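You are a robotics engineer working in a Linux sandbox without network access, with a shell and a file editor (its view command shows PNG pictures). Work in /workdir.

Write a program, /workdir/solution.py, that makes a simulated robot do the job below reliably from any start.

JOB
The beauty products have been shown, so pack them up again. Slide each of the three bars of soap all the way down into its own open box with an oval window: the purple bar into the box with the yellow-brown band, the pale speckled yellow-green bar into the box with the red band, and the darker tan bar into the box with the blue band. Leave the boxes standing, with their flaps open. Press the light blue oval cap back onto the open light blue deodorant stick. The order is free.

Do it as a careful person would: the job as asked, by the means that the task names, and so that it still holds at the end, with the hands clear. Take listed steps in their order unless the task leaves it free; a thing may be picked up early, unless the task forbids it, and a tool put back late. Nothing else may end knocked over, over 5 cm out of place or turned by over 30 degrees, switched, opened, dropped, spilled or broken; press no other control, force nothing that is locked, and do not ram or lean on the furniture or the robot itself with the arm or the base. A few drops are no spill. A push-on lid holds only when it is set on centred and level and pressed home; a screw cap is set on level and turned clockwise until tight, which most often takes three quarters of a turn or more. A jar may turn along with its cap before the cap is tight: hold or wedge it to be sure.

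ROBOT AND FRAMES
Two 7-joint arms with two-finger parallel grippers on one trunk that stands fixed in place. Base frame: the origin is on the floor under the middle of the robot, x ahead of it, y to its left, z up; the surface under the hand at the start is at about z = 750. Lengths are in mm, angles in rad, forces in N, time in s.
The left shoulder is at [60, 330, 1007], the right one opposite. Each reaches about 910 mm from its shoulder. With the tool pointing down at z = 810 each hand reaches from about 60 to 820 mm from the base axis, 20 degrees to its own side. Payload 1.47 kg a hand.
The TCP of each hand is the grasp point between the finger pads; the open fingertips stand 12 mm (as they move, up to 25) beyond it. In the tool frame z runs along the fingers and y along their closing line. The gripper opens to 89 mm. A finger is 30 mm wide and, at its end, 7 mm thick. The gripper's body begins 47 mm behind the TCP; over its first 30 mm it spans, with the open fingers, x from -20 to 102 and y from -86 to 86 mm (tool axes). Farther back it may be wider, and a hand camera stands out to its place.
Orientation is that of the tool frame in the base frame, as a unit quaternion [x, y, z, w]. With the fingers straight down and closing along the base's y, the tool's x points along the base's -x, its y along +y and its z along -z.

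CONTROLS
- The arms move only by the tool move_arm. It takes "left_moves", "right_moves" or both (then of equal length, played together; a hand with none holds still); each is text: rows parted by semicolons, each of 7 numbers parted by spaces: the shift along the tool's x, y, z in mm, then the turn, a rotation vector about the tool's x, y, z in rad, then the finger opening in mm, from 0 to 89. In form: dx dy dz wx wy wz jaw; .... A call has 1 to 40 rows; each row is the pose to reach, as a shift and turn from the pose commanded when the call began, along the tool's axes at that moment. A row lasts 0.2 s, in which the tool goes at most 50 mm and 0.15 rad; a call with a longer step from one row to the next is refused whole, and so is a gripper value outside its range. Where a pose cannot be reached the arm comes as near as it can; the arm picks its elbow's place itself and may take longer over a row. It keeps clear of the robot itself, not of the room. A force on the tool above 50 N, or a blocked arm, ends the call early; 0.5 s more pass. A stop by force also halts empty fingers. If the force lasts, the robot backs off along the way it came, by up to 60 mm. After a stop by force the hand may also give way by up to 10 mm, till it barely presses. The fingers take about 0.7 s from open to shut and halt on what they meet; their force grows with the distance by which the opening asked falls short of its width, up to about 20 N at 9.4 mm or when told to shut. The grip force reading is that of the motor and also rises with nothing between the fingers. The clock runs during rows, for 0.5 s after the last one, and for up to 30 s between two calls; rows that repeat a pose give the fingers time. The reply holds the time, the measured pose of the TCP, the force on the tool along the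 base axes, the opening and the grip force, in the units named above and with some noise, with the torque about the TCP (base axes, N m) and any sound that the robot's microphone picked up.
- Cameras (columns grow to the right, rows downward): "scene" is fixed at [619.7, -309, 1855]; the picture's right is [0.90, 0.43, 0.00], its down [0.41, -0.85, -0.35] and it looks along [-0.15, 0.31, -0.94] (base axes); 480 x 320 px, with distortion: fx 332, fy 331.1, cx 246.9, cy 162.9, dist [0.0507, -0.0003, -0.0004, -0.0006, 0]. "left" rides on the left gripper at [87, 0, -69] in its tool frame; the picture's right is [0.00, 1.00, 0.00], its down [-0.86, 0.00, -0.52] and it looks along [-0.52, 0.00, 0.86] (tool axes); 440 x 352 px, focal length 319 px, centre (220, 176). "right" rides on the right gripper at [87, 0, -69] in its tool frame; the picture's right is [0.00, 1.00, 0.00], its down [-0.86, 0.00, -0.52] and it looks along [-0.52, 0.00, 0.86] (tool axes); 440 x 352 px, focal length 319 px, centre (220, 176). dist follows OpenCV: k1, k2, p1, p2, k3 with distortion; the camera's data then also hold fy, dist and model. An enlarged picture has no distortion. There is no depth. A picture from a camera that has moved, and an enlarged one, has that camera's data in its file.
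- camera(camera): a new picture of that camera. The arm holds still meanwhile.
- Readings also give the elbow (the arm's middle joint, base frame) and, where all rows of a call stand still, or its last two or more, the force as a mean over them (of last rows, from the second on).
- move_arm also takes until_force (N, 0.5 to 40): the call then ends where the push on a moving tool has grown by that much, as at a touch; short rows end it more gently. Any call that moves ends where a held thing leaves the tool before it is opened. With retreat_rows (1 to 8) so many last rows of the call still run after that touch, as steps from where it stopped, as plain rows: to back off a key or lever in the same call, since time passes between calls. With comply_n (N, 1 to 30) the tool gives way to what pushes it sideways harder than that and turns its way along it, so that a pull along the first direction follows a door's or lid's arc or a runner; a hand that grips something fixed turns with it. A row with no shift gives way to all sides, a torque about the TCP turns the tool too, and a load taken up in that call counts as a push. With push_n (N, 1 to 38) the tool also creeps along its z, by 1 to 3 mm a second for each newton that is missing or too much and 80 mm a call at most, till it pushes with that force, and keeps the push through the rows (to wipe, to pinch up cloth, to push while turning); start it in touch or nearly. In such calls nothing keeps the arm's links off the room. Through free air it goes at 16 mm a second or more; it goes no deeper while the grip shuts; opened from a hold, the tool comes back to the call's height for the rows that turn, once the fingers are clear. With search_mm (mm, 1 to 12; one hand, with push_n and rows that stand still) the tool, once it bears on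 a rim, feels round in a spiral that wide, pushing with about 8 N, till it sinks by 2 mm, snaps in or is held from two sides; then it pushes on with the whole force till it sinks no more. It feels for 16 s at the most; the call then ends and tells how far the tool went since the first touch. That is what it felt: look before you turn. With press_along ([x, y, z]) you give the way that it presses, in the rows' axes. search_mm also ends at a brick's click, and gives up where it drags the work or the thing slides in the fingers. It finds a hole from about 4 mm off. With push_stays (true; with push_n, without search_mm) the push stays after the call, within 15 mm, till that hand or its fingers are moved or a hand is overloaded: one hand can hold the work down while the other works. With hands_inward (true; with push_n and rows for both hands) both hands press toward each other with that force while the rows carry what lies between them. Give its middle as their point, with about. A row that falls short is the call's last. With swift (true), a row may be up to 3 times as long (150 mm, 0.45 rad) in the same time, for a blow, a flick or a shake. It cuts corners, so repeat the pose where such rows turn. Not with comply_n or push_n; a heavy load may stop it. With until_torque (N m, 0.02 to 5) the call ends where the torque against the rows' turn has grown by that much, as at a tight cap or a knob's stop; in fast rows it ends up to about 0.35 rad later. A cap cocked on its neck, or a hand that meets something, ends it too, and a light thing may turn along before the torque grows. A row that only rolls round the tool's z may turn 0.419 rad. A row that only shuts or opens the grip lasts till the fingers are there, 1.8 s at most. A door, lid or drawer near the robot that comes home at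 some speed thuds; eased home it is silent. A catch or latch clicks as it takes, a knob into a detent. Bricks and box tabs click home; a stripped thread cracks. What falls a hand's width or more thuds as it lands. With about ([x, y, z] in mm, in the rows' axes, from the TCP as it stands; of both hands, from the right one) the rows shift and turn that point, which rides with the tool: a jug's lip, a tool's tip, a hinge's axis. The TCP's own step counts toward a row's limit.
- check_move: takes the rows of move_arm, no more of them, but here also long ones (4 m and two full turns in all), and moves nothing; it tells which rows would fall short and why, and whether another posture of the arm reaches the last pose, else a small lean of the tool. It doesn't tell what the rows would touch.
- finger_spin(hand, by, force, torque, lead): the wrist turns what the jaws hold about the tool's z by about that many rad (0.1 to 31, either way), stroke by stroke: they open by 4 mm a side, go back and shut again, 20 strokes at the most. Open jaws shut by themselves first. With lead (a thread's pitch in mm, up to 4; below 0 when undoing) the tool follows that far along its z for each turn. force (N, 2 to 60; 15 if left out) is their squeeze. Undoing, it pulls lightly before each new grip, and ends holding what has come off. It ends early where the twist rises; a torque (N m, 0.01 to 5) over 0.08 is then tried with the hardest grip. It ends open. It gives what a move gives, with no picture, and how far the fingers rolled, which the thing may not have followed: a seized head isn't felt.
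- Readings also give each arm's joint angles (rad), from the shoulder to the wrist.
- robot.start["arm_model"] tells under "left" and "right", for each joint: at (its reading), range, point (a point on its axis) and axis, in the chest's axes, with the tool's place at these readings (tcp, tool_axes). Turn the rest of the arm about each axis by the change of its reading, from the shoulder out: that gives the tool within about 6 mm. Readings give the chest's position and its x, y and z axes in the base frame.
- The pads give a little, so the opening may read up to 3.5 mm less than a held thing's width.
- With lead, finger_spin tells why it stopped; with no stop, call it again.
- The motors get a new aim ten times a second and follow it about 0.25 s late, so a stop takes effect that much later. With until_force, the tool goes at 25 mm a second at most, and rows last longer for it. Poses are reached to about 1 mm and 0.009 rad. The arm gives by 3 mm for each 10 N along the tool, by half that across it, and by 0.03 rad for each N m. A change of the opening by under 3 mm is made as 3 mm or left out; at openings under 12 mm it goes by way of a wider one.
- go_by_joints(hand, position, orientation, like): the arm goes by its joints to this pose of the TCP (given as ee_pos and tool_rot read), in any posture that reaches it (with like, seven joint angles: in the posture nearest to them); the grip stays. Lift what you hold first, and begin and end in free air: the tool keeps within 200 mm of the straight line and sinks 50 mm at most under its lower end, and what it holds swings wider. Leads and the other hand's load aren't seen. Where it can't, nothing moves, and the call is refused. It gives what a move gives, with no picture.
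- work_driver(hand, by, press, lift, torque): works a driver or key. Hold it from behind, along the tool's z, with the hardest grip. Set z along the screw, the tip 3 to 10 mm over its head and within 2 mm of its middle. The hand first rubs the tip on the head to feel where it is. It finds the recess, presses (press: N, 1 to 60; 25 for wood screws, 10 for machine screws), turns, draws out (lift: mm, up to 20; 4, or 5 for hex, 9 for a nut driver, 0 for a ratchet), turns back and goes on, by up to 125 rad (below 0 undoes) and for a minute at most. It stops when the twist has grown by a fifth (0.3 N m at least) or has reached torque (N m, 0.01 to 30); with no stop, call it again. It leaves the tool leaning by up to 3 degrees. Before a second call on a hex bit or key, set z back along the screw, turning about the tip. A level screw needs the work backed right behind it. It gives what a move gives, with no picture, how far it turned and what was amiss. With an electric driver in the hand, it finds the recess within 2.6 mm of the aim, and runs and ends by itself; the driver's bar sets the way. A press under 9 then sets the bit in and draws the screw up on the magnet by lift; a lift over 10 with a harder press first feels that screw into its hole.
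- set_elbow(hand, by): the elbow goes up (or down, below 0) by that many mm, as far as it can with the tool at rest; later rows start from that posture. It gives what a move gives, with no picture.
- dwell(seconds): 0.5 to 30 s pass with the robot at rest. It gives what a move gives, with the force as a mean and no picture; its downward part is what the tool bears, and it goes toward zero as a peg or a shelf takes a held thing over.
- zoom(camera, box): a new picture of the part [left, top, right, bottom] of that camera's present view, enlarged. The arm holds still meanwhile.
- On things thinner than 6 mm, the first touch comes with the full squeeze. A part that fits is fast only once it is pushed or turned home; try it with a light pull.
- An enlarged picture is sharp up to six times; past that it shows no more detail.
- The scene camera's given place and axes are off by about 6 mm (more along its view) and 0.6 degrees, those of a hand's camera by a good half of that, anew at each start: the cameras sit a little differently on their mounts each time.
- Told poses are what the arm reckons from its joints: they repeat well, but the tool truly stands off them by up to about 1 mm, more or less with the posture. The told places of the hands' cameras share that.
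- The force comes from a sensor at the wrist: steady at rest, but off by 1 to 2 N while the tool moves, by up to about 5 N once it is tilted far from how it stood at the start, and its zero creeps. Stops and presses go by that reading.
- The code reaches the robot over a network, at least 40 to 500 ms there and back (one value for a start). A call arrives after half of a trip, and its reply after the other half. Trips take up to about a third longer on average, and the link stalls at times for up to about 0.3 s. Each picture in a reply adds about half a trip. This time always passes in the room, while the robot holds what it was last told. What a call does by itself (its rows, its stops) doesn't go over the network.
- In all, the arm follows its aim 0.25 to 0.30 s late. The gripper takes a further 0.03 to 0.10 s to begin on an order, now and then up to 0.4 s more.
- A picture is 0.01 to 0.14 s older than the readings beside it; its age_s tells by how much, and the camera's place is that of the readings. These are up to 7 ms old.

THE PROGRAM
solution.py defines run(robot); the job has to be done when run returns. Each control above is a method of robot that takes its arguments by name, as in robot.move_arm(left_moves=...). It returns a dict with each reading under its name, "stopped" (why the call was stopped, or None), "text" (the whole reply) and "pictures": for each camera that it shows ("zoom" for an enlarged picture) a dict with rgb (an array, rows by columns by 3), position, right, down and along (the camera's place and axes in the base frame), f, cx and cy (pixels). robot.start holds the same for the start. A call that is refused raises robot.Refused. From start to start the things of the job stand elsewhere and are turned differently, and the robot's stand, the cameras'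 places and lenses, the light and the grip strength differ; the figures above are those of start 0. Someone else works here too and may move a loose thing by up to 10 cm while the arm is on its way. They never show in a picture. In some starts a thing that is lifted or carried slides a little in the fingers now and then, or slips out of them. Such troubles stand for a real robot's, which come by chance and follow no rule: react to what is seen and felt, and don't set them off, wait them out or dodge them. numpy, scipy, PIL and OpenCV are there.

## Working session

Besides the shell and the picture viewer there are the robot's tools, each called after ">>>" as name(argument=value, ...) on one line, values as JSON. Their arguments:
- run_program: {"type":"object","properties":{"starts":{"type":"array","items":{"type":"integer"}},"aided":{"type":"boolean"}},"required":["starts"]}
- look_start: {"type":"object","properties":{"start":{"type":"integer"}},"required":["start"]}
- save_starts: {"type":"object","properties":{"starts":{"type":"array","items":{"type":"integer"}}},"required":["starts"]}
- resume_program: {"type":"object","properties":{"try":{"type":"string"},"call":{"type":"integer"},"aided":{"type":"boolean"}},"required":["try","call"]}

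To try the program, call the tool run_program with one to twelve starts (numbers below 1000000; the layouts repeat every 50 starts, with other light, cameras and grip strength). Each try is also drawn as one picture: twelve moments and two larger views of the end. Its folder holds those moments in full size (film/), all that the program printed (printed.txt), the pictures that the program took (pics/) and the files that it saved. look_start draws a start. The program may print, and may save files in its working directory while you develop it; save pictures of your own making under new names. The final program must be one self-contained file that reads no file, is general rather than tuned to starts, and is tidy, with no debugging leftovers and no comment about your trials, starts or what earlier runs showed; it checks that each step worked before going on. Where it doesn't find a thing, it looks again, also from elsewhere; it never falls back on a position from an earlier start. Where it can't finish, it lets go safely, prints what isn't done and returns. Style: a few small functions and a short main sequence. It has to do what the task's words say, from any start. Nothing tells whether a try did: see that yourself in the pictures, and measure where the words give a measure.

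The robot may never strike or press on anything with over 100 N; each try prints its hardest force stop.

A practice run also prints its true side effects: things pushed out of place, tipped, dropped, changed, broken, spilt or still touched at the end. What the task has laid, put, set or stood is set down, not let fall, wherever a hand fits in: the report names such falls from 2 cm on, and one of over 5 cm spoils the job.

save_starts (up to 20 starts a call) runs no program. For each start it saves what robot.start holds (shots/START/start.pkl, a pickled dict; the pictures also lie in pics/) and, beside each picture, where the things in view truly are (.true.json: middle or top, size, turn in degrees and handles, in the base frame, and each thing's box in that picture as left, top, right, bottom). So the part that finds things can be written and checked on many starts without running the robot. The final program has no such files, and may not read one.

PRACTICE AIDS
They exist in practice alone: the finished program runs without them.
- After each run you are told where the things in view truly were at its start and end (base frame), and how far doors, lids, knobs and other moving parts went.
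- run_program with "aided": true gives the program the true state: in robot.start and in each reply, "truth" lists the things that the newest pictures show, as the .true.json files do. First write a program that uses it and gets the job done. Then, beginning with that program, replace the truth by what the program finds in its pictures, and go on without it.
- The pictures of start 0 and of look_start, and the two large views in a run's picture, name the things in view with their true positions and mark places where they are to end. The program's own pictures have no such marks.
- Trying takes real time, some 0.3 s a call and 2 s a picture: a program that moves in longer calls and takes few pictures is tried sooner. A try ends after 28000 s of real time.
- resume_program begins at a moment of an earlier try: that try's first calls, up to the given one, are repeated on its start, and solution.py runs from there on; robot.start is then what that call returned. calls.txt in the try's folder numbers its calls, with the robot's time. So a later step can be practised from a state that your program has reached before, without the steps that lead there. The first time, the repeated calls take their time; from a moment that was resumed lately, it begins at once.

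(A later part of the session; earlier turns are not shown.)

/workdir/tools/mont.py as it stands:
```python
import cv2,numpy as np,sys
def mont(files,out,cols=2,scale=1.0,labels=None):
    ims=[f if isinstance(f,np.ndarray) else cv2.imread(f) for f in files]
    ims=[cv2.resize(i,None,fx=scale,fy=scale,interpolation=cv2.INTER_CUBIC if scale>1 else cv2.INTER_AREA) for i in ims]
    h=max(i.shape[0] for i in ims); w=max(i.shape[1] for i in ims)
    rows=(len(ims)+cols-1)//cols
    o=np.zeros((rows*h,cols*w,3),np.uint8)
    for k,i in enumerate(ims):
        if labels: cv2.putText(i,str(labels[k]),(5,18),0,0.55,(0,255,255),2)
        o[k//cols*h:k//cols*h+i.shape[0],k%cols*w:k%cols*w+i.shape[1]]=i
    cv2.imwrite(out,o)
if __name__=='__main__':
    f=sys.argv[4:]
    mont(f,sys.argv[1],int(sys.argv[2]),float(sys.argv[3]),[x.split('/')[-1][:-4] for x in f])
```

```bash
cd /workdir && cat src/60_plan.py src/70_act.py
```

```text
# ---------------------------------------------------------------- choosing hand and grip

@dataclass(eq=False)
class Grip:
    tool: np.ndarray   # in the thing's frame
    width: float
    cost: float = 0.0

    @property
    def opening(self):
        return min(self.width + 22, OPEN)


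Step = namedtuple("Step", "cost arm grip pose way")   # taking or leaving a thing at a pose; way gives the tool's path
Plan = namedtuple("Plan", "cost item take leave target")   # without a target the item is left on the table
LEANS = np.radians([0, 15, 30, 45, 55, 62])
RELAY = 2.0   # the cost of setting a thing down on the way, to take it anew


def tip_at(point, heading, lean, jaw):
    """The tool pose that has the lowest corner of the fingers at that point."""
    return tool_pose(point, heading, lean) @ frame((15 * np.clip(lean / 0.2, -1, 1), 0, -fingertip(jaw)))


@cache
def grips(shape):
    """Ways to take a thing by its top. A toppled one is taken so that the fingers stay clear of its foot to be."""
    found, length, height = [], shape.size[0], shape.size[2]
    for quarter, lean in product(range(4), np.radians([-45, -32, 0, 45, 55]) if shape.righted else LEANS):
        heading, ends = quarter * np.pi / 2, quarter % 2
        width = shape.size[1 - ends]
        if shape.righted:
            spots = [(-12 * np.sign(lean), min(24, height - 5), 0)]
        else:
            spots = [(0, min(24, height - 11), 0)] + [(0, 14, 0.8)] * int(lean > 0.7) + [(15 - length / 2, 18, 1)] * (1 - ends)
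        for shift, depth, cost in spots:
            tool = tip_at(UP * (height - depth) + level(heading) * shift, heading, lean, width)
            found.append(Grip(tool, width, cost + 0.7 * lean ** 2 + 0.6 * ends))
    return found


def way_in(shape, pose, tool, back):
    """The tool poses that lead down to a grip on the table; under an overhang they come in from so far back."""
    outside = frame(level(heading_of(pose @ tool)) * back + UP * 3) @ pose @ tool
    return [raised(outside, 40), outside, pose @ tool]


def way_home(shape, pose, tool, corner):
    """The tool poses that bring an item home: it dips one corner, moves that to the wall, and levels out."""
    mouth = raised(pose, MOUTH[shape.kind] - SEAT[shape.kind])
    tilt, foot = np.cross(UP, corner * (0.14, 0.3, 0)), corner * shape.size / 2
    to_wall = corner if shape.kind == "soap" else -corner
    poses = [turned(mouth @ frame(to_wall * shift + UP * rise), tilt * tipped, foot) @ tool
             for shift, rise, tipped in [(-4, 7, 1), (-4, -5, 1), (2, -5.5, 1), (2.5, -6.5, 0), (0, -12, 0)]]
    if shape.kind == "cap":
        return poses + [raised(pose, 4) @ tool]
    lowest = apply(poses[-1], np.vstack(fingers(shape.size[int(abs(tool[1, 1]) > 0.5)])))[:, 2].min()
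    return poses + [raised(poses[-1], mouth[2, 3] + 4 - lowest)]


def effort(arm, points, way, obstacles):
    """The cost of taking these points of the tool down along these poses: strain, and nearness to anything."""
    if arm.strain(np.array(way)).max() == np.inf:
        return np.inf
    cost = arm.strain(np.array([arm.above(way[0], points), *way])).max()
    swept = np.vstack([apply(pose, points) for pose in [*way[:2], *way[2:][-2:], raised(way[0], 30), raised(way[0], 60)]])
    roof = arm.scene.roof(swept)
    gaps = obstacles.query(swept[swept[:, 2] < CLEAR + 5], distance_upper_bound=15)[0]
    cost += (15 - gaps.min(initial=15)) ** 2 / 25 + 0.02 * (gaps < 5).sum() + ((roof - swept[:, 2]) * (roof > CLEAR)).max() / 40
    return cost if swept[:, 2].min() > TABLE - 1 else np.inf


def cheapest(steps):
    return min(steps, key=lambda step: step.cost)


def rate(arm, shape, grip, pose, way, obstacles):
    points = np.vstack([hand(grip.opening), apply(np.linalg.inv(grip.tool), shape.points)])
    cost = effort(arm, points, way(shape, pose, grip.tool), obstacles) + grip.cost / 2 + arm.scene.mishaps[arm, grip] / 2
    return Step(cost, arm, grip, pose, way)


def on_table(arm, shape, grip, pose, obstacles):
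    """The best way to take or leave a thing that stands at that pose."""
    step = rate(arm, shape, grip, pose, partial(way_in, back=0), obstacles)
    if not 1 < step.cost < np.inf:
        return step
    sideways = cheapest(rate(arm, shape, grip, pose, partial(way_in, back=back), obstacles) for back in (-35, 35))
    return cheapest([step, sideways._replace(cost=sideways.cost + 0.35)])


def at_target(arm, shape, grip, target, obstacles):
    """The best way round, and the best corner to dip, for bringing an item home."""
    seats = [target.pose @ frame(UP * SEAT[shape.kind], UP * turn) for turn in (0, np.pi)]
    return cheapest(rate(arm, shape, grip, seat, partial(way_home, corner=corner), obstacles)
                    for seat, corner in product(seats, block((-1, 1), (-1, 1), [0])))


def free_spots(scene, obstacles, count=8):
    """Poses at open places on the cloth among the things, for setting one down."""
    spots = GRID[::12, ::12].reshape(-1, 3)
    field = Delaunay([place[:2] + 10 * level(a)[:2] for place in scene.places for a in (0, 2, 4)])
    spots = spots[field.find_simplex(spots[:, :2]) >= 0]
    room = np.minimum(obstacles.query(spots + UP * 10)[0], obstacles.query(spots + UP * 60)[0])
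    merit = np.minimum(room, 90) - 0.1 * np.hypot(spots[:, 0] - 450, spots[:, 1]) - 100 * (room < 55)
    return [frame(spots[i], UP * yaw) for i, yaw in product(np.argsort(-merit)[:count], np.arange(8) * np.pi / 4)]


def stood_up(arm, shape, grip, spots, obstacles):
    """The best way to leave a toppled thing a quarter turn nearer to standing."""
    righted, inside = shape.righted
    after = Grip(np.linalg.inv(inside) @ grip.tool, grip.width)
    return cheapest(on_table(arm, righted, after, spot, obstacles) for spot in spots[:1 if after.tool[2, 2] > -0.4 else None])


def plan_job(arms, scene, item, target):
    """The next carry for an item: home, or onto its foot, or first to a place where it can be taken anew."""
    around, beside, shape = scene.obstacles(item), scene.obstacles(item, target), item.shape
    holds, spots = list(product(arms, grips(shape))), free_spots(scene, around)
    takes = [on_table(arm, shape, grip, item.pose, around) for arm, grip in holds]
    gives = [stood_up(arm, shape, grip, spots, around) if shape.righted else at_target(arm, shape, grip, target, beside)
             for arm, grip in holds]
    plans = [Plan(take.cost + give.cost, item, take, give, None if shape.righted else target) for take, give in zip(takes, gives)]
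    take, (give, (arm, grip)) = cheapest(takes), min(zip(gives, holds), key=lambda pair: pair[0].cost)
    if take.cost + RELAY + give.cost < cheapest(plans).cost:
        for spot in spots:
            leave = cheapest(on_table(take.arm, shape, take.grip, spot @ frame(turn=UP * turn), around)
                             for turn in ((0,) if shape.righted else (0, np.pi)))
            again = on_table(arm, shape, grip, spot, around)
            plans.append(Plan(take.cost + leave.cost + RELAY / 2 + again.cost + give.cost, item, take, leave, None))
    return cheapest(plans)


def plan_push(arms, scene, shape, target):
    """The arm and the tool pose for touching, with shut fingers, the top of an item that is home."""
    obstacles, steps = scene.obstacles(target), []
    for arm, quarter, lean in product(arms, range(4), LEANS):
        heading, narrow = quarter * np.pi / 2, quarter % 2 and shape.kind == "soap"
        if lean > 0.7 or not narrow:
            top = UP * (SEAT[shape.kind] + shape.size[2]) + level(heading) * narrow * 20 * (lean - 0.78)
            tool = target.pose @ tip_at(top, heading, lean, 0)
            cost = effort(arm, hand(0), [raised(tool, 20), tool], obstacles) + lean ** 2 + narrow + apart(arm.pose, tool) / 500
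            steps.append(Step(cost, arm, None, np.linalg.inv(target.pose) @ tool, None))
    return cheapest(steps)


# ---------------------------------------------------------------- handling

TOUCH = 4.0   # N


def pick(item, step):
    arm, grip = step.arm, step.grip
    if not arm.sightings and (looks := inspect([arm], item, [])):
        arm.calibrate(item, likeness(item, looks).sightings)
    arm.set_jaw(grip.opening)
    locate(arm, item, item.pose @ grip.tool)
    if differ(step.pose, item.pose, 12, 0.15):
        raise Trouble(f"the {item.name} has been moved")
    high, outside, tool = step.way(item.shape, item.pose, grip.tool)
    arm.travel(high)
    if not still_there(arm, item):
        raise Trouble(f"the {item.name} has been moved")
    if not arm.creep(outside, tool, stride=4, until_force=TOUCH + 1):
        arm.move(raised(arm.aim, 3), *([outside] if arm.pose[2, 3] < outside[2, 3] + 3 else []), high, stride=10)
        raise Trouble(f"the fingers met something on their way to the {item.name}")
    arm.set_jaw(0)
    if abs(arm.read("gripper_width") + 1 - grip.width) > 4:
        arm.set_jaw(grip.opening)
        arm.move(outside, high, stride=10)
        raise Trouble(f"the fingers missed the {item.name}")
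    error = offset(tool, arm.pose) * (1, 0, 1, 0, 1, 0)
    arm.load = Thing(item.name, item.shape, np.linalg.inv(grip.tool @ frame(error[:3], error[3:])))
    arm.jaw, arm.bias = grip.width, None
    del arm.scene.things[item.name]
    check_load(arm)
    arm.move(outside, high, stride=12)


def present_grip(arm):
    return Grip(np.linalg.inv(arm.load.pose), arm.jaw)


def set_down(step, stand_up=False):
    """Lower the load at the step's pose until the table bears it."""
    def way():
        return step.way(shape, step.pose, np.linalg.inv(arm.load.pose @ inside))

    arm = step.arm
    shape, inside = arm.load.shape.righted if stand_up else (arm.load.shape, np.eye(4))
    arm.travel(way()[0])
    check_load(arm)
    high, outside, tool = way()
    if not arm.creep(high, raised(outside, 3), raised(tool, 6), stride=4, until_force=TOUCH + 1):
        arm.move(high, stride=10)
        arm.scene.clutter = np.vstack([arm.scene.clutter, apply(step.pose, shape.points)])
        raise Trouble(f"there is no room for the {arm.load.name}")
    arm.move(raised(arm.aim, -16), stride=1, until_force=TOUCH)
    arm.scene.add(Thing(arm.load.name, shape, step.pose))
    arm.set_jaw(step.grip.opening)
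    arm.move(raised(outside, 3), high, stride=10)


def put_away(arm):
    """Set the load down at the best free place."""
    obstacles = arm.scene.obstacles()
    spots = free_spots(arm.scene, obstacles)
    set_down(cheapest(on_table(arm, arm.load.shape, present_grip(arm), spot, obstacles) for spot in spots))


def bring_home(step, target):
    """Lower the load into the box or over the stick, as far as the fingers may go, and let go of it."""
    arm, item, scene, limit = step.arm, step.arm.load, step.arm.scene, step.cost + 4
    for _ in range(3):
        locate(arm, target, step.way(item.shape, step.pose, present_grip(arm).tool)[-1])
        step = at_target(arm, item.shape, present_grip(arm), target, scene.obstacles(target))
        if step.cost > limit:
            break
        arm.travel(step.way(item.shape, step.pose, present_grip(arm).tool)[0])
        check_load(arm)
        if not still_there(arm, target):
            continue
        way = step.way(item.shape, step.pose, present_grip(arm).tool)
        scene.placed.add(item.name)
        arm.creep(*way, stride=1.4, until_force=TOUCH)
        DEBUG("inside", arm.pose[2, 3] - way[-1][2, 3], arm.reply)
        if (arm.pose @ item.pose)[2, 3] < TABLE + MOUTH[item.shape.kind] - 14:
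            if item.shape.kind == "cap":
                arm.move(raised(arm.aim, -18), stride=1, until_force=18)
                DEBUG("press", arm.reply)
                target.shape = CAPPED
            arm.set_jaw(min(arm.jaw + 8, OPEN))
            arm.move(raised(arm.aim, 30), stride=10)
            return
        print(f"the {item.name} caught on the {target.name}")
        arm.move(raised(arm.aim, 20), stride=5)
        scene.placed.remove(item.name)
        if apply(present_grip(arm).tool, np.vstack(fingers(arm.jaw)))[:, 2].min() > item.shape.size[2] - 14:
            break
    raise Trouble(f"the {item.name} would not go to the {target.name} in this grip")


def push_home(arms, scene, name):
    """Push on a placed item with shut fingers, and feel whether its top is where it has to be."""
    shape, target = THINGS[name][0], scene.things[JOBS[name]]
    step = plan_push(arms, scene, shape, target)
    arm = step.arm
    locate(arm, target, target.pose @ step.pose)
    tool = target.pose @ step.pose
    arm.travel(arm.above(tool))
    arm.set_jaw(0)
    arm.creep(raised(tool, 15), stride=4, until_force=TOUCH)
    touched = not arm.creep(raised(tool, -12), stride=1.2, until_force=18 if name == "cap" else TOUCH)
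    rise = arm.pose[2, 3] - tool[2, 3]
    DEBUG("press", rise, arm.reply)
    arm.move(arm.above(arm.aim), stride=15)
    arm.set_jaw(OPEN)
    if not touched:
        scene.placed.remove(name)
        raise Trouble(f"the {name} is not at the {target.name}")
    if rise > 3:
        raise Trouble(f"the {name} stands {rise:.0f} mm too high")
    scene.todo.remove(name)
    scene.placed.remove(name)


def carry_out(plan):
    arm = plan.take.arm
    arm.scene.mishaps.update([(arm, plan.take.grip), plan.item.name])
    pick(plan.item, plan.take)
    if plan.target:
        bring_home(plan.leave, plan.target)
    else:
        set_down(plan.leave, stand_up=plan.leave.grip is not plan.take.grip)
    arm.scene.mishaps.subtract([(arm, plan.take.grip)])


def advance(arms, scene):
    """Take the next step of the job; tells whether there was one to take."""
    for arm in arms:
        if arm.load:
            put_away(arm)
    ready = [name for name in JOBS if name in scene.todo and JOBS[name] in scene.things and scene.mishaps[name] < TRIES]
    for name in scene.placed.intersection(ready):
        scene.mishaps[name] += 1
        push_home(arms, scene, name)
        return True
    if scene.missing() <= scene.unfound:
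        plans = [plan_job(arms, scene, scene.things[name], scene.things[JOBS[name]]) for name in ready if name in scene.things]
        if plans and cheapest(plans).cost < np.inf:
            DEBUG("plan", cheapest(plans), scene)
            carry_out(cheapest(plans))
            return True
        scene.mishaps["search"] += 1
        if not scene.missing() or scene.mishaps["search"] > SEARCHES:
            return False
    survey(arms, scene)
    return True


TRIES, SEARCHES, ROUNDS = 6, 1, 13


def run(robot):
    scene = Scene()
    arms = left, right = Arm(robot, "left", scene), Arm(robot, "right", scene)
    left.other, right.other = right, left
    for _ in range(ROUNDS):
        try:
            if not advance(arms, scene):
                break
        except Trouble as trouble:
            print(trouble)
    for arm in arms:
        if arm.load:
            put_away(arm)
        arm.park()
    for name in sorted(scene.todo):
        print(f"not done: the {name} is not home at the {JOBS[name]}")
```

```bash
cd /workdir && cat tools/harness.py && cat tools/summ.py && cat tools/ed.py && cat tools/build.sh && cat tools/plansim.py && cat tools/data.py
```

```text
"""Dev harness: runs tools/sol.py with a spy and a DEBUG hook that writes dbg.txt and pictures."""
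import sys,time,traceback; sys.path.insert(0,'/workdir/tools')
import pickle,numpy as np,cv2
import sol
from sol import *
from spy import Spy
from data import draw
from mont import mont
np.set_printoptions(precision=2,suppress=True,linewidth=160)
TN={'purple soap':'lavender soap','speckled soap':'mint soap','tan soap':'oatmeal soap','cap':'deodorant cap','yellow-brown box':'lavender soap box','red box':'mint soap box','blue box':'oatmeal soap box','stick':'deodorant stick'}
def xyz(p): return '(%.1f %.1f %.1f | %.1f tilt %.1f)'%(*p[:3,3],np.degrees(yaw_of(p)),np.degrees(np.arccos(min(1,p[2,2]))))
def describe(p):
    g=p.take.grip; t=g.tool
    return f"{p.item.name[:3]}:{p.take.arm.side[0]}{'E' if g.width>40 else 'T'}{np.degrees(np.arcsin(t[2,0])):.0f}{'b' if p.take.way.keywords['back'] else ''}{'' if p.target else '>%d,%d'%tuple(p.leave.pose[:2,3])}({p.take.cost:.1f}+{p.leave.cost:.1f})"
def main(robot,entry=None):
    spy=Spy(robot); f=open('dbg.txt','w'); ims=[]; t0=time.process_time()
    def vs(shape,pose):
        c=apply(pose,UP*shape.size[2]/2); best=None
        for n,t in spy.truth.items():
            if n in TN.values():
                d=np.linalg.norm(c-t['centre'])
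                if best is None or d<best[0]: best=(d,n,c-t['centre'],(np.degrees(yaw_of(pose))-t['yaw']+90)%180-90,t['tilt'])
        return '' if best is None else ' vs %s %s dyaw %.1f tilt %d'%(best[1],np.round(best[2],1),best[3],best[4])
    def pic(label,view,items):
        im=draw(view,items); ims.append(im); cv2.putText(im,'%d %s'%(spy.n,label),(5,18),0,0.55,(0,255,255),2); cv2.imwrite('d%03d_%s.jpg'%(spy.n,label.split()[0]),im)
    def D(what,*a):
        def p(*x): print(spy.n,'t%.0f cpu%.0f'%(next(r['clock'] for _,_,r in spy.log[::-1] if 'clock' in r),time.process_time()-t0),what,*x,file=f,flush=True)
        if what=='calibrate': p(*a)
        elif what=='found': p(a[0].name,vs(a[0].shape,a[0].pose))
        elif what=='held':
            arm,view,held,start=a; p('%.2f'%held.support,offset(start,held.pose)*(1,1,1,57,57,57),'belief',vs(arm.load.shape,arm.pose@arm.load.pose)); pic('held',view,[(arm.load.shape,held.pose)])
        elif what in('locate','check','inspect'):
            arm,thing,view,found=a; p(arm.side[0],thing.name,'%.2f'%found.support,'seen %.2f'%outline(thing.shape,found.pose,view)[2],offset(thing.pose,found.pose)*(1,1,1,57,57,57),vs(thing.shape,found.pose)); pic(what,view,[(thing.shape,found.pose)])
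        elif what=='slid': p(vs(a[0].load.shape,a[0].pose@a[0].load.pose))
        elif what=='located': p(vs(a[0].shape,a[0].pose))
        elif what=='error': p(a[0]*(1,1,1,57,57,57))
        elif what in('inside','press'):
            r=a[-1]; p(np.array(a[:-1]),str(r['stopped'])[:22],r.get('heard',''),r['left_contact_force'],r['right_contact_force'])
        elif what=='plan':
            p(describe(a[0])); pickle.dump((a[1].clutter,{n:t.pose for n,t in a[1].things.items()}),open('scene%03d.pkl'%spy.n,'wb'))
        elif what=='pic': pic(a[0],a[1],a[2]); p(a[0])
        else: p(*a)
    sol.DEBUG=D; sol.print=lambda *a:(print(spy.n,*a),D('SAY',*a))
    try: (entry or sol.run)(spy)
    except Exception: print(traceback.format_exc()[-900:])
    finally:
        if spy.truth:
            spy.camera(camera='scene'); out=[]
            for a,b in JOBS.items():
                a,b=spy.truth.get(TN[a]),spy.truth.get(TN[b])
                out.append('?' if not(a and b) else 'ok' if np.hypot(*np.subtract(a['centre'],b['centre'])[:2])<4 and a['centre'][2] in(779,780,781,846,847) and b['tilt']<3 else 'BAD%s'%a['centre'])
            print(*out,end=' ')
        spy.save(); print('cpu %.0f'%(time.process_time()-t0))
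"""python tools/summ.py 018 : compact summary of runs"""
import sys,glob,re,numpy as np
num=lambda s:np.array([float(x) for x in s.split()])
for d in sorted(glob.glob('/workdir/runs/%s*'%sys.argv[1])):
    out=[]; tints=[]; held=loc=None; ferr=[]; low=[]
    for l in open(d+'/dbg.txt'):
        w=l.split(); k=w[3] if len(w)>3 else ''; v=re.findall(r'\[([^\]]*)\]',l)
        try:
            if k=='tint': tints.append((w[4],w[-3],w[-1]))
            elif k=='found' and 'vs' in l:
                ferr.append(np.abs(num(v[-1])).max()); n={'purple':'lavender','speckled':'mint','tan':'oatmeal','yellow-brown':'lavender','red':'mint','blue':'oatmeal'}.get(w[4],'deodorant')
                if 'vs '+n not in l or ferr[-1]>4: out.append('WRONG(%s)'%' '.join(w[4:]))
            elif k=='plan': out.append('\n  %s %s'%(w[0],w[4]))
            elif k=='held':
                if 'vs' in l: held=num(v[-1])
                if float(w[4])<.8: out.append('held%s@%s'%(w[4],w[0]))
            elif k=='slid': out.append('slid@'+w[0]); held=num(v[-1]) if v else held
            elif k=='located' and v: loc=num(v[-1])
            elif k in('locate','check'):
                s=float(w[w.index('seen')-1])
                if s<(.85 if k=='locate' else .6): out.append('%s%.2f@%s'%(k,s,w[0]))
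            elif k=='inspect':
                s=float(w[w.index('seen')-1])
                if s<.85: low.append('%.2f@%s'%(s,w[0]))
            elif k=='inside': out.append('e%s in%.0f'%('' if held is None else np.round(held-np.r_[loc[:2],0],1),num(v[0])[0]))
            elif k=='press': out.append('p%s%s'%(np.round(num(v[0]),1) if v[0].strip() else '','snap' if 'snap' in l else ''))
            elif k=='refused': out.append('ref@'+w[0])
            elif k=='SAY': out.append('!'+w[0])
        except Exception as e: out.append('?'+k)
    T=[]; 
    for n,t,s in tints:
        if n in('yellow-brown','purple'): T.append(t+'/'+s)
        elif n in('red','speckled'): T.append('/'+s+' ')
    print(d.split('/')[-1],w[1],'ferr %.1f'%max(ferr or [0]),''.join(T).replace('0.','.'),'low',*low[:8],re.sub(r'\[ ','[',re.sub(' +',' ',' '.join(out))))
def sub(path,a,b,count=1):
    s=open(path).read(); assert a in s,(path,a); open(path,'w').write(s.replace(a,b,count))
def between(path,a,b,new):
    s=open(path).read(); i=s.index(a); j=s.index(b,i) if b else len(s); open(path,'w').write(s[:i]+new+s[j:])
H,S,V,A,C,P,X=['/workdir/src/'+n for n in ('10_head.py','20_shapes.py','30_vision.py','40_arm.py','50_scene.py','60_plan.py','70_act.py')]
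cd /workdir; cat src/[0-9]*.py > tools/sol.py
"""Offline: plan all layouts with true poses and true clutter boxes."""
import sys,time; sys.path.insert(0,'/workdir/tools')
from layouts import *
from truth import start
import sol
MY=dict(zip(NAMES,['purple soap','speckled soap','tan soap','cap','yellow-brown box','red box','blue box','stick']))
EXTRA={(2,'mint soap box'):None,(5,'deodorant cap'):(470,240),(20,'deodorant cap'):(729,159),(34,'deodorant cap'):(726,156),(35,'deodorant cap'):(728,158),(43,'deodorant cap'):(470,340)}
class R: pass
def setup(s):
    r=R(); r.start=start(s); sc=Scene(); arms=Arm(r,'left',sc),Arm(r,'right',sc); L=layout(s)
    for (k,n),p in EXTRA.items():
        if k==s and p: L[n]=standing(*p,-np.pi/2)
    for n,p in L.items(): sc.add(Thing(MY[n],THINGS[MY[n]][0],p))
    pts=[]
    for n,t in truth(s).items():
        if 'soap' not in n and 'deod' not in n and 'centre' in t and 'size' in t and 'foot_top_z' in t:
            a,b,_=t['size']; pts.append(apply(standing(*t['centre'][:2],np.radians(t.get('yaw',0)),0),filling(block((-a/2,a/2),(-b/2,b/2),t['foot_top_z']),8)))
    sc.clutter=np.vstack(pts)
    return arms,sc
def describe(p):
    g=p.take.grip; t=g.tool
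    return f"{p.item.name[:3]}:{p.take.arm.side[0]}{'E' if g.width>40 else 'T'}{np.degrees(np.arcsin(t[2,0])):.0f}{'b' if p.take.way.keywords['back'] else ''}{'' if p.target else '>%d,%d'%tuple(p.leave.pose[:2,3])}({p.take.cost:.1f}+{p.leave.cost:.1f})"
def plans(s):
    arms,sc=setup(s); todo={a:b for a,b in JOBS.items() if a in sc.things and b in sc.things}; out=[]
    while todo and len(out)<9:
        p=min((plan_job(arms,sc,sc.things[a],sc.things[b]) for a,b in todo.items()),key=lambda p:p.cost)
        if p.cost==np.inf: print(s,'STUCK',todo); break
        out.append((p,))
        if p.target: del todo[p.item.name]; del sc.things[p.item.name]
        else: p.item.pose=p.leave.pose
    return out
if __name__=='__main__':
    for s in eval(sys.argv[1]):
        t=time.time(); P=plans(s); print(s,' '.join(describe(p[0]) for p in P),'%.0fs'%(time.time()-t),flush=True)
import sys; sys.path.insert(0,'/workdir/tools')
import pickle,glob,numpy as np,cv2
from sol import *
from mont import mont
class FakeArm:
    def __init__(s,e=np.eye(4)): s.camera_error=e; s.sightings=[]; s.side='?'
    calibrate=Arm.calibrate
def to_view(p,arm=None,jaw=89):
    pose=np.eye(4); pose[:3]=np.column_stack([p[k] for k in ("right","down","along","position")]); pose[:3,:3]=Rotation.from_matrix(pose[:3,:3]).as_matrix()
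    v=View(arm or FakeArm(),pose,p['rgb'],p['f'],(p['cx'],p['cy']))
    return v.without([apply(pose@np.linalg.inv(MOUNT),f) for f in fingers(jaw)]) if jaw else v
def load(pat):
    out={}
    for f in sorted(glob.glob('/workdir/runs/'+pat)):
        d=pickle.load(open(f,'rb')); T={}
        for t in d.get('truth',[])+[t for L in d.get('looks',[]) for t in L['truth']]:
            if t['name'].endswith(('soap','soap box','deodorant cap','stick')):
                c=t.get('centre') or t['top']; T[t['name']]=standing(c[0],c[1],np.radians(t['yaw']))
        d['T']=T; out[f.split('/')[3]]=d
    return out
def draw(view,items,S=1):
    im=cv2.resize(np.clip(view.rgb,0,255).astype(np.uint8)[...,::-1].copy(),None,fx=S,fy=S)
    for shape,pose in items:
        p,n,_=outline(shape,pose,view)
        for u in (view.project(p)+.5)*S-.5: cv2.circle(im,(int(u[0]*16),int(u[1]*16)),12,(0,255,0),-1,cv2.LINE_AA,4)
    im[cv2.resize(view.open,None,fx=S,fy=S,interpolation=0)==0,0]=160
    return im
```

```bash
cd /workdir && grep -a refused runs/018_start*/dbg.txt | cut -c1-330; ls runs/018_start84 | head -80; cat runs/018_start84/printed.txt | cut -c1-200
```

```text
runs/018_start250/dbg.txt:233 t365 cpu45 refused [676.7  223.65 922.41] it found no way there; nothing moved
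runs/018_start250/dbg.txt:233 t365 cpu45 refused [835.78 206.8  922.4 ] it found no way there; nothing moved
calls.txt
d034_inspect.jpg
d037_inspect.jpg
d040_inspect.jpg
d044_inspect.jpg
d047_inspect.jpg
d051_inspect.jpg
d055_inspect.jpg
d058_inspect.jpg
d062_inspect.jpg
d066_inspect.jpg
d070_inspect.jpg
d074_inspect.jpg
d078_inspect.jpg
d082_inspect.jpg
d086_inspect.jpg
d090_inspect.jpg
d095_locate.jpg
d097_check.jpg
d100_held.jpg
d105_held.jpg
d106_locate.jpg
d108_held.jpg
d109_check.jpg
d115_locate.jpg
d125_locate.jpg
d127_check.jpg
d130_held.jpg
d135_held.jpg
d136_locate.jpg
d138_held.jpg
d139_check.jpg
d147_locate.jpg
d156_locate.jpg
d158_check.jpg
d161_held.jpg
d195_inspect.jpg
d198_inspect.jpg
d203_locate.jpg
d205_check.jpg
d208_held.jpg
d215_held.jpg
d222_locate.jpg
d225_locate.jpg
d227_check.jpg
d230_held.jpg
d237_held.jpg
d238_locate.jpg
d240_held.jpg
d241_check.jpg
d245_held.jpg
d246_locate.jpg
d248_held.jpg
d249_check.jpg
d253_held.jpg
d254_locate.jpg
d256_held.jpg
d257_check.jpg
d266_held.jpg
d273_locate.jpg
d276_locate.jpg
d278_check.jpg
d281_held.jpg
d288_held.jpg
d289_locate.jpg
d293_held.jpg
d294_check.jpg
d304_locate.jpg
d306_check.jpg
d309_held.jpg
dbg.txt
film
film.png
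log.pkl
log.txt
pics
printed.txt
scene091.pkl
scene121.pkl
scene153.pkl
166 the cap has slipped out of the fingers
222 the cap has been moved
242 the cap caught on the stick
250 the cap caught on the stick
258 the cap caught on the stick
259 the cap would not go to the stick in this grip
273 the cap has been moved
312 the speckled soap has slipped out of the fingers
315 not done: the cap is not home at the stick
315 not done: the speckled soap is not home at the red box
ok BAD[919.0, 521.0, 762.0] ok ok cpu 73
```

```bash
cd /workdir && sed -n '/^153 /,$p' runs/018_start84/dbg.txt | cut -c1-190 | head -70; sed -n '150,168p' runs/018_start84/log.txt | cut -c1-220
```

```text
153 t240 cpu40 plan cap:lE15>456,372(0.3+0.4)
156 t246 cpu40 locate l cap 1.00 seen 1.00 [ 0.    1.73 -2.39  0.06  0.   -0.08]  vs deodorant cap [-2.5 -0.5 -2.6] dyaw -0.4 tilt 0
156 t246 cpu40 located  vs deodorant cap [-1.7 -0.5 -0.2] dyaw -0.4 tilt 0
158 t248 cpu40 check l cap 1.00 seen 1.00 [ 0.13 -0.06 -0.04  0.01 -0.    0.01]  vs deodorant cap [-1.6 -0.4 -0.2] dyaw -0.4 tilt 0
161 t253 cpu40 held 0.94 [-0.05  0.78 -1.77 -0.42  0.01  0.01] belief  vs deodorant cap [-2.1 -0.5 -0.4] dyaw -0.4 tilt 0
166 t262 cpu40 SAY the cap has slipped out of the fingers
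195 t301 cpu46 inspect l thing 22 1.00 seen 1.00 [-5.66  1.21 -2.81 -0.98 -0.04 -1.31]  vs deodorant cap [-2.4  0.1 -2.3] dyaw -0.8 tilt 90
198 t304 cpu46 inspect l thing 22 1.00 seen 1.00 [-1.43  0.58 -3.15 -0.69  0.27  0.16]  vs deodorant cap [-1.7 -1.2 -2.6] dyaw -0.6 tilt 90
199 t304 cpu46 tint cap -0.15 167 1.0
199 t304 cpu47 calibrate left [0.54 1.05 0.91 0.31 0.03 0.11]
199 t304 cpu47 found cap  vs deodorant cap [-1.9 -0.5  0.5] dyaw -0.7 tilt 90
199 t304 cpu51 plan cap:lE-45b>792,84(7.5+0.0)
203 t314 cpu52 locate l cap 1.00 seen 0.90 [-1.26  0.15 -0.59 -0.02  0.03  0.13]  vs deodorant cap [-1.1 -1.5 -0.1] dyaw -0.6 tilt 90
203 t314 cpu52 located  vs deodorant cap [-0.6 -0.9  0.5] dyaw -0.6 tilt 90
205 t316 cpu52 check l cap 0.98 seen 1.00 [ 0.26  0.64 -0.01 -0.    0.    0.07]  vs deodorant cap [-1.2 -1.2  0.5] dyaw -0.5 tilt 90
208 t322 cpu52 held 0.78 [-0.25  2.9   1.49  0.39  0.04 -0.02] belief  vs deodorant cap [-0.5 -1.  -0.7] dyaw -0.6 tilt 90
215 t332 cpu52 held 0.42 [ 0.29  0.64 -4.21 -0.17  0.   -0.  ] belief  vs deodorant cap [-1.9  0.4 -1.8] dyaw 10.0 tilt 2
219 t341 cpu56 plan cap:lE30(0.5+1.1)
222 t348 cpu56 locate l cap 1.00 seen 1.00 [ -0.03   0.37  -2.5    0.1   -0.01 -10.57]  vs deodorant cap [-2.3  0.2 -2.7] dyaw -0.6 tilt 0
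222 t348 cpu56 located  vs deodorant cap [-1.9 -0.1 -0.2] dyaw -0.7 tilt 0
222 t348 cpu56 SAY the cap has been moved
222 t348 cpu59 plan cap:lE45(0.6+1.1)
225 t353 cpu59 locate l cap 1.00 seen 1.00 [ 0.37  0.17 -2.83 -0.    0.    0.2 ]  vs deodorant cap [-1.7  0.2 -3. ] dyaw -0.5 tilt 0
225 t353 cpu59 located  vs deodorant cap [-1.7  0.1 -0.2] dyaw -0.5 tilt 0
227 t355 cpu59 check l cap 0.86 seen 1.00 [-0.09  0.21 -0.03 -0.    0.   -0.04]  vs deodorant cap [-1.9  0.2 -0.2] dyaw -0.6 tilt 0
230 t360 cpu60 held 0.95 [-0.01 -0.11 -2.84 -0.15  0.03  0.07] belief  vs deodorant cap [-1.8  0.7 -0.8] dyaw -0.8 tilt 0
237 t369 cpu60 held 0.46 [ 0.22  0.25 -1.35  0.14  0.01  0.02] belief  vs deodorant cap [-1.   0.3 -0.1] dyaw -7.3 tilt 1
238 t369 cpu60 locate l stick 1.00 seen 1.00 [-0.87 -0.2  -1.3   0.24  0.01  0.17]  vs deodorant stick [-0.6  0.4 -0.8] dyaw -0.1 tilt 0
238 t369 cpu60 located  vs deodorant stick [-0.4  0.7  0.5] dyaw -0.0 tilt 0
240 t371 cpu60 held 0.53 [ 0.07  0.05 -0.16  0.56 -0.   -0.  ] belief  vs deodorant cap [-1.1 -0.  -0.5] dyaw -7.1 tilt 19
241 t371 cpu60 check l stick 1.00 seen 0.39 [ 0.05  0.32  0.    0.   -0.    0.07]  vs deodorant stick [-0.6  0.5  0.5] dyaw 0.0 tilt 0
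242 t377 cpu60 inside [20.9] stopped in row 26 (lef  [0.0, -0.7, -0.1] [-0.3, -0.1, 0.3]
242 t377 cpu60 SAY the cap caught on the stick
245 t380 cpu61 held 0.49 [ 0.28  1.27 -1.59 -3.48  0.01  0.02] belief  vs deodorant cap [-0.5 -0.2 -1. ] dyaw -7.1 tilt 0
246 t380 cpu61 locate l stick 1.00 seen 1.00 [-0.16  0.38 -1.42  0.25  0.01  0.15]  vs deodorant stick [-0.3  0.5 -0.9] dyaw 0.1 tilt 0
246 t380 cpu61 located  vs deodorant stick [-0.1  0.9  0.5] dyaw 0.2 tilt 0
248 t382 cpu61 held 0.49 [ 0.02 -0.05 -0.3   0.47 -0.   -0.  ] belief  vs deodorant cap [-1.3 -0.4 -0.3] dyaw -6.5 tilt 19
249 t382 cpu61 check l stick 1.00 seen 0.40 [ 0.23  0.75  0.    0.   -0.    0.09]  vs deodorant stick [-0.7  0.4  0.5] dyaw 0.2 tilt 0
250 t388 cpu61 inside [20.1] stopped in row 27 (lef  [0.0, -0.9, -0.1] [-0.1, 0.2, 0.3]
250 t388 cpu61 SAY the cap caught on the stick
253 t391 cpu61 held 0.50 [ 0.26  1.22 -1.91 -3.17  0.01  0.02] belief  vs deodorant cap [-0.4  0.1 -0.8] dyaw -6.7 tilt 0
254 t391 cpu61 locate l stick 1.00 seen 1.00 [-0.12  0.04 -1.3   0.24  0.02  2.26]  vs deodorant stick [-0.9  0.  -0.8] dyaw -0.6 tilt 0
254 t391 cpu61 located  vs deodorant stick [-0.7  0.4  0.5] dyaw -0.6 tilt 0
256 t393 cpu62 held 0.56 [ 0.3   7.22 -0.45 16.28 -0.02  0.01] belief  vs deodorant cap [-1.3 -0.1 -0.5] dyaw -7.2 tilt 19
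257 t393 cpu62 check l stick 1.00 seen 0.39 [ 0.25  0.82  0.    0.   -0.    0.1 ]  vs deodorant stick [-1.3 -0.2  0.5] dyaw -0.5 tilt 0
258 t400 cpu62 inside [20.2] stopped in row 27 (lef  [0.2, -0.6, 0.4] [-0.1, 0.1, 0.3]
258 t400 cpu62 SAY the cap caught on the stick
259 t401 cpu62 SAY the cap would not go to the stick in this grip
266 t409 cpu63 held 0.39 [-0.29  0.16 -2.52  0.03  0.01  0.02] belief  vs deodorant cap [-0.5 -0.8 -0.5] dyaw -10.9 tilt 1
270 t418 cpu66 plan cap:lE45(1.0+1.5)
273 t424 cpu66 locate l cap 1.00 seen 1.00 [-0.33  1.17 -2.83 -0.01 -0.   10.22]  vs deodorant cap [-2.1 -0.4 -3. ] dyaw -0.7 tilt 0
273 t424 cpu66 located  vs deodorant cap [-2.  -0.5 -0.2] dyaw -0.7 tilt 0
273 t424 cpu66 SAY the cap has been moved
273 t424 cpu70 plan cap:lE30(0.9+1.6)
276 t430 cpu70 locate l cap 1.00 seen 1.00 [ 0.    0.4  -2.34  0.09  0.   -0.07]  vs deodorant cap [-2.3 -0.3 -2.5] dyaw -0.8 tilt 0
276 t430 cpu70 located  vs deodorant cap [-1.9 -0.6 -0.2] dyaw -0.8 tilt 0
278 t431 cpu70 check l cap 0.91 seen 1.00 [ 0.04  0.14 -0.03  0.01 -0.    0.03]  vs deodorant cap [-2.  -0.5 -0.2] dyaw -0.7 tilt 0
281 t436 cpu70 held 0.94 [ 0.01  0.38 -2.29 -0.26  0.   -0.01] belief  vs deodorant cap [-2.3  0.7 -0.9] dyaw -0.7 tilt 0
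288 t446 cpu70 held 0.95 [ 0.02  0.14 -0.32 -0.23  0.   -0.01] belief  vs deodorant cap [0.5 0.6 0.2] dyaw -0.5 tilt 0
289 t446 cpu70 locate l stick 0.99 seen 1.00 [-0.31 -0.66 -1.15  0.13 -0.1   1.65]  vs deodorant stick [ 0.   0.9 -0.6] dyaw -0.9 tilt 0
289 t446 cpu70 located  vs deodorant stick [0.5 0.8 0.5] dyaw -1.0 tilt 0
293 t453 cpu70 held 0.86 [ 0.01  0.13 -0.25 -0.38  0.01  0.02] belief  vs deodorant cap [-0.5 -0.2  0.4] dyaw -0.3 tilt 19
294 t453 cpu70 check l stick 1.00 seen 0.57 [ 0.98  1.86  0.01  0.01 -0.01 -0.16]  vs deodorant stick [-1.2 -0.5  0.5] dyaw -1.1 tilt 0
295 t462 cpu70 inside [-0.1] None  [0.5, -0.4, 0.3] [-0.1, 0.2, 0.4]
296 t465 cpu70 press [] stopped in row 11 (lef snap [0.0, -0.5, 1.3] [-0.2, 0.1, 0.5]
298 t467 cpu72 plan spe:lT62>744,132(22.0+1.4)
304 t479 cpu73 locate l speckled soap 1.00 seen 1.00 [-0.1  -0.73 -0.83 -0.    0.06 -0.  ]  vs mint soap [-0.9 -0.5 -0.7] dyaw -0.2 tilt 0
304 t479 cpu73 located  vs mint soap [-1.1 -0.4  0.1] dyaw -0.2 tilt 0
306 t480 cpu73 check l speckled soap 0.89 seen 1.00 [ 0.4   0.36 -0.02 -0.    0.   -0.02]  vs mint soap [-1.6 -0.6  0.1] dyaw -0.3 tilt 0
309 t484 cpu73 held 0.91 [-0.46  0.02 -0.86  0.08  0.49  0.07] belief  vs mint soap [-1.4  0.  -0.6] dyaw -0.4 tilt 0
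150 233.2 move_arm {'left_moves': '13 rows', 'until_force': 4.0} [[575.6, 250.1, 847.1], [0.4, -0.3, 0.2], 0.0, [0.105, 0.318, 0.052, 1.998, -0.024, 0.826, -0.483]]  
151 237.2 move_arm {'left_moves': '23 rows', 'until_force': 4.0} [[575.8, 250.8, 831.8], [0.1, -0.4, 0.5], 0.0, [0.101, 0.347, 0.052, 2.004, -0.021, 0.796, -0.489]] stopped in row 17 (left hand): the force on the tool ch
152 239.0 move_arm {'left_moves': '6 rows'} [[576.2, 250.5, 909.9], [0.3, -0.2, 0.2], 0.0, [0.098, 0.232, 0.058, 1.92, -0.012, 0.993, -0.492]]  
153 240.4 move_arm {'left_moves': '1 rows'} [[576.3, 250.4, 909.7], [0.4, 0.0, -0.1], 88.8, [0.098, 0.232, 0.058, 1.92, -0.012, 0.995, -0.492]]  {'left_mean force': [0.26, -0.19, -0.04], 'right_mean force': [-0.13, 0.17,
154 244.8 move_arm {'left_moves': '1 rows'} [[576.3, 250.4, 909.7], [0.2, -0.2, 0.0], 78.7, [0.098, 0.232, 0.058, 1.92, -0.012, 0.995, -0.492]]  {'left_mean force': [0.23, -0.17, -0.06], 'right_mean force': [-0.14, 0.16,
155 246.5 go_by_joints {'hand': 'left'} [[738.7, 159.5, 904.0], [0.2, -0.2, 0.1], 78.7, [0.291, 0.674, -0.042, 1.346, -0.052, 0.876, 0.284]]  
156 None zoom {'camera': 'left', 'box': [153, 135, 285, 241]}   {'3.32 times; it has an f, cx and cy of its own': ''}
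157 247.9 move_arm {'left_moves': '3 rows'} [[737.1, 159.5, 828.5], [0.1, -0.2, 0.2], 78.7, [0.293, 0.757, -0.042, 1.431, -0.056, 0.703, 0.297]]  
158 None zoom {'camera': 'left', 'box': [133, 166, 305, 303]}   {'2.56 times; it has an f, cx and cy of its own': ''}
159 250.8 move_arm {'left_moves': '11 rows', 'until_force': 5.0} [[737.9, 158.3, 785.1], [0.0, -0.2, 0.1], 78.7, [0.298, 0.831, -0.047, 1.442, -0.063, 0.614, 0.309]]  
160 252.6 move_arm {'left_moves': '1 rows'} [[737.9, 158.3, 785.1], [0.2, -0.2, 0.0], 56.8, [0.298, 0.831, -0.047, 1.442, -0.063, 0.614, 0.309]]  {'left_mean force': [0.09, -0.08, 0.04], 'right_mean force': [-0.1, 0.26, 
161 None zoom {'camera': 'left', 'box': [109, 177, 327, 352]}   {'2.01 times; it has an f, cx and cy of its own': ''}
162 254.4 move_arm {'left_moves': '5 rows'} [[737.2, 159.1, 828.0], [0.2, -0.1, -0.5], 56.8, [0.293, 0.757, -0.042, 1.433, -0.058, 0.702, 0.297]]  
163 255.8 move_arm {'left_moves': '3 rows'} [[737.8, 159.3, 921.0], [0.2, -0.4, 0.4], 56.3, [0.291, 0.651, -0.038, 1.339, -0.052, 0.901, 0.283]]  
164 257.2 go_by_joints {'hand': 'left'} [[645.1, 228.1, 920.1], [0.3, -0.3, -0.2], 56.0, [0.309, 0.29, -0.155, 1.897, 0.115, 0.702, -0.176]]  
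165 259.4 go_by_joints {'hand': 'left'} [[554.7, 295.8, 919.5], [0.2, -0.2, -0.2], 55.7, [0.188, -0.002, -0.155, 2.262, 0.202, 0.658, -0.642]]  
166 261.5 go_by_joints {'hand': 'left'} [[470.5, 356.3, 926.7], [-0.1, -0.4, -0.4], 0.0, [-0.873, -0.318, 0.689, 2.454, 0.562, 0.864, -1.319]] stopped (left hand): the held thing left the tool; the commanded pose is now 
167 263.9 move_arm {'left_moves': '1 rows'} [[470.9, 358.1, 926.9], [0.0, -0.1, -0.1], 88.8, [-0.871, -0.314, 0.684, 2.45, 0.559, 0.864, -1.321]]  {'left_mean force': [-0.02, -0.16, -0.17], 'right_mean force': [-0.17, 0.
168 265.9 go_by_joints {'hand': 'left'} [[486.3, 249.6, 1072.9], [0.1, -0.2, -0.2], 88.8, [0.148, -0.286, -0.002, 2.077, 0.086, 1.19, -0.461]]  
```

```bash
cd /workdir && d=runs/018_start84; python tools/mont.py view/m.png 4 0.8 $d/d156_locate.jpg $d/d161_held.jpg $d/d195_inspect.jpg $d/d203_locate.jpg $d/d208_held.jpg $d/d215_held.jpg $d/d222_locate.jpg $d/d230_held.jpg $d/d237_held.jpg $d/d240_held.jpg $d/d241_check.jpg $d/d273_locate.jpg
```

```text
(no output)
```

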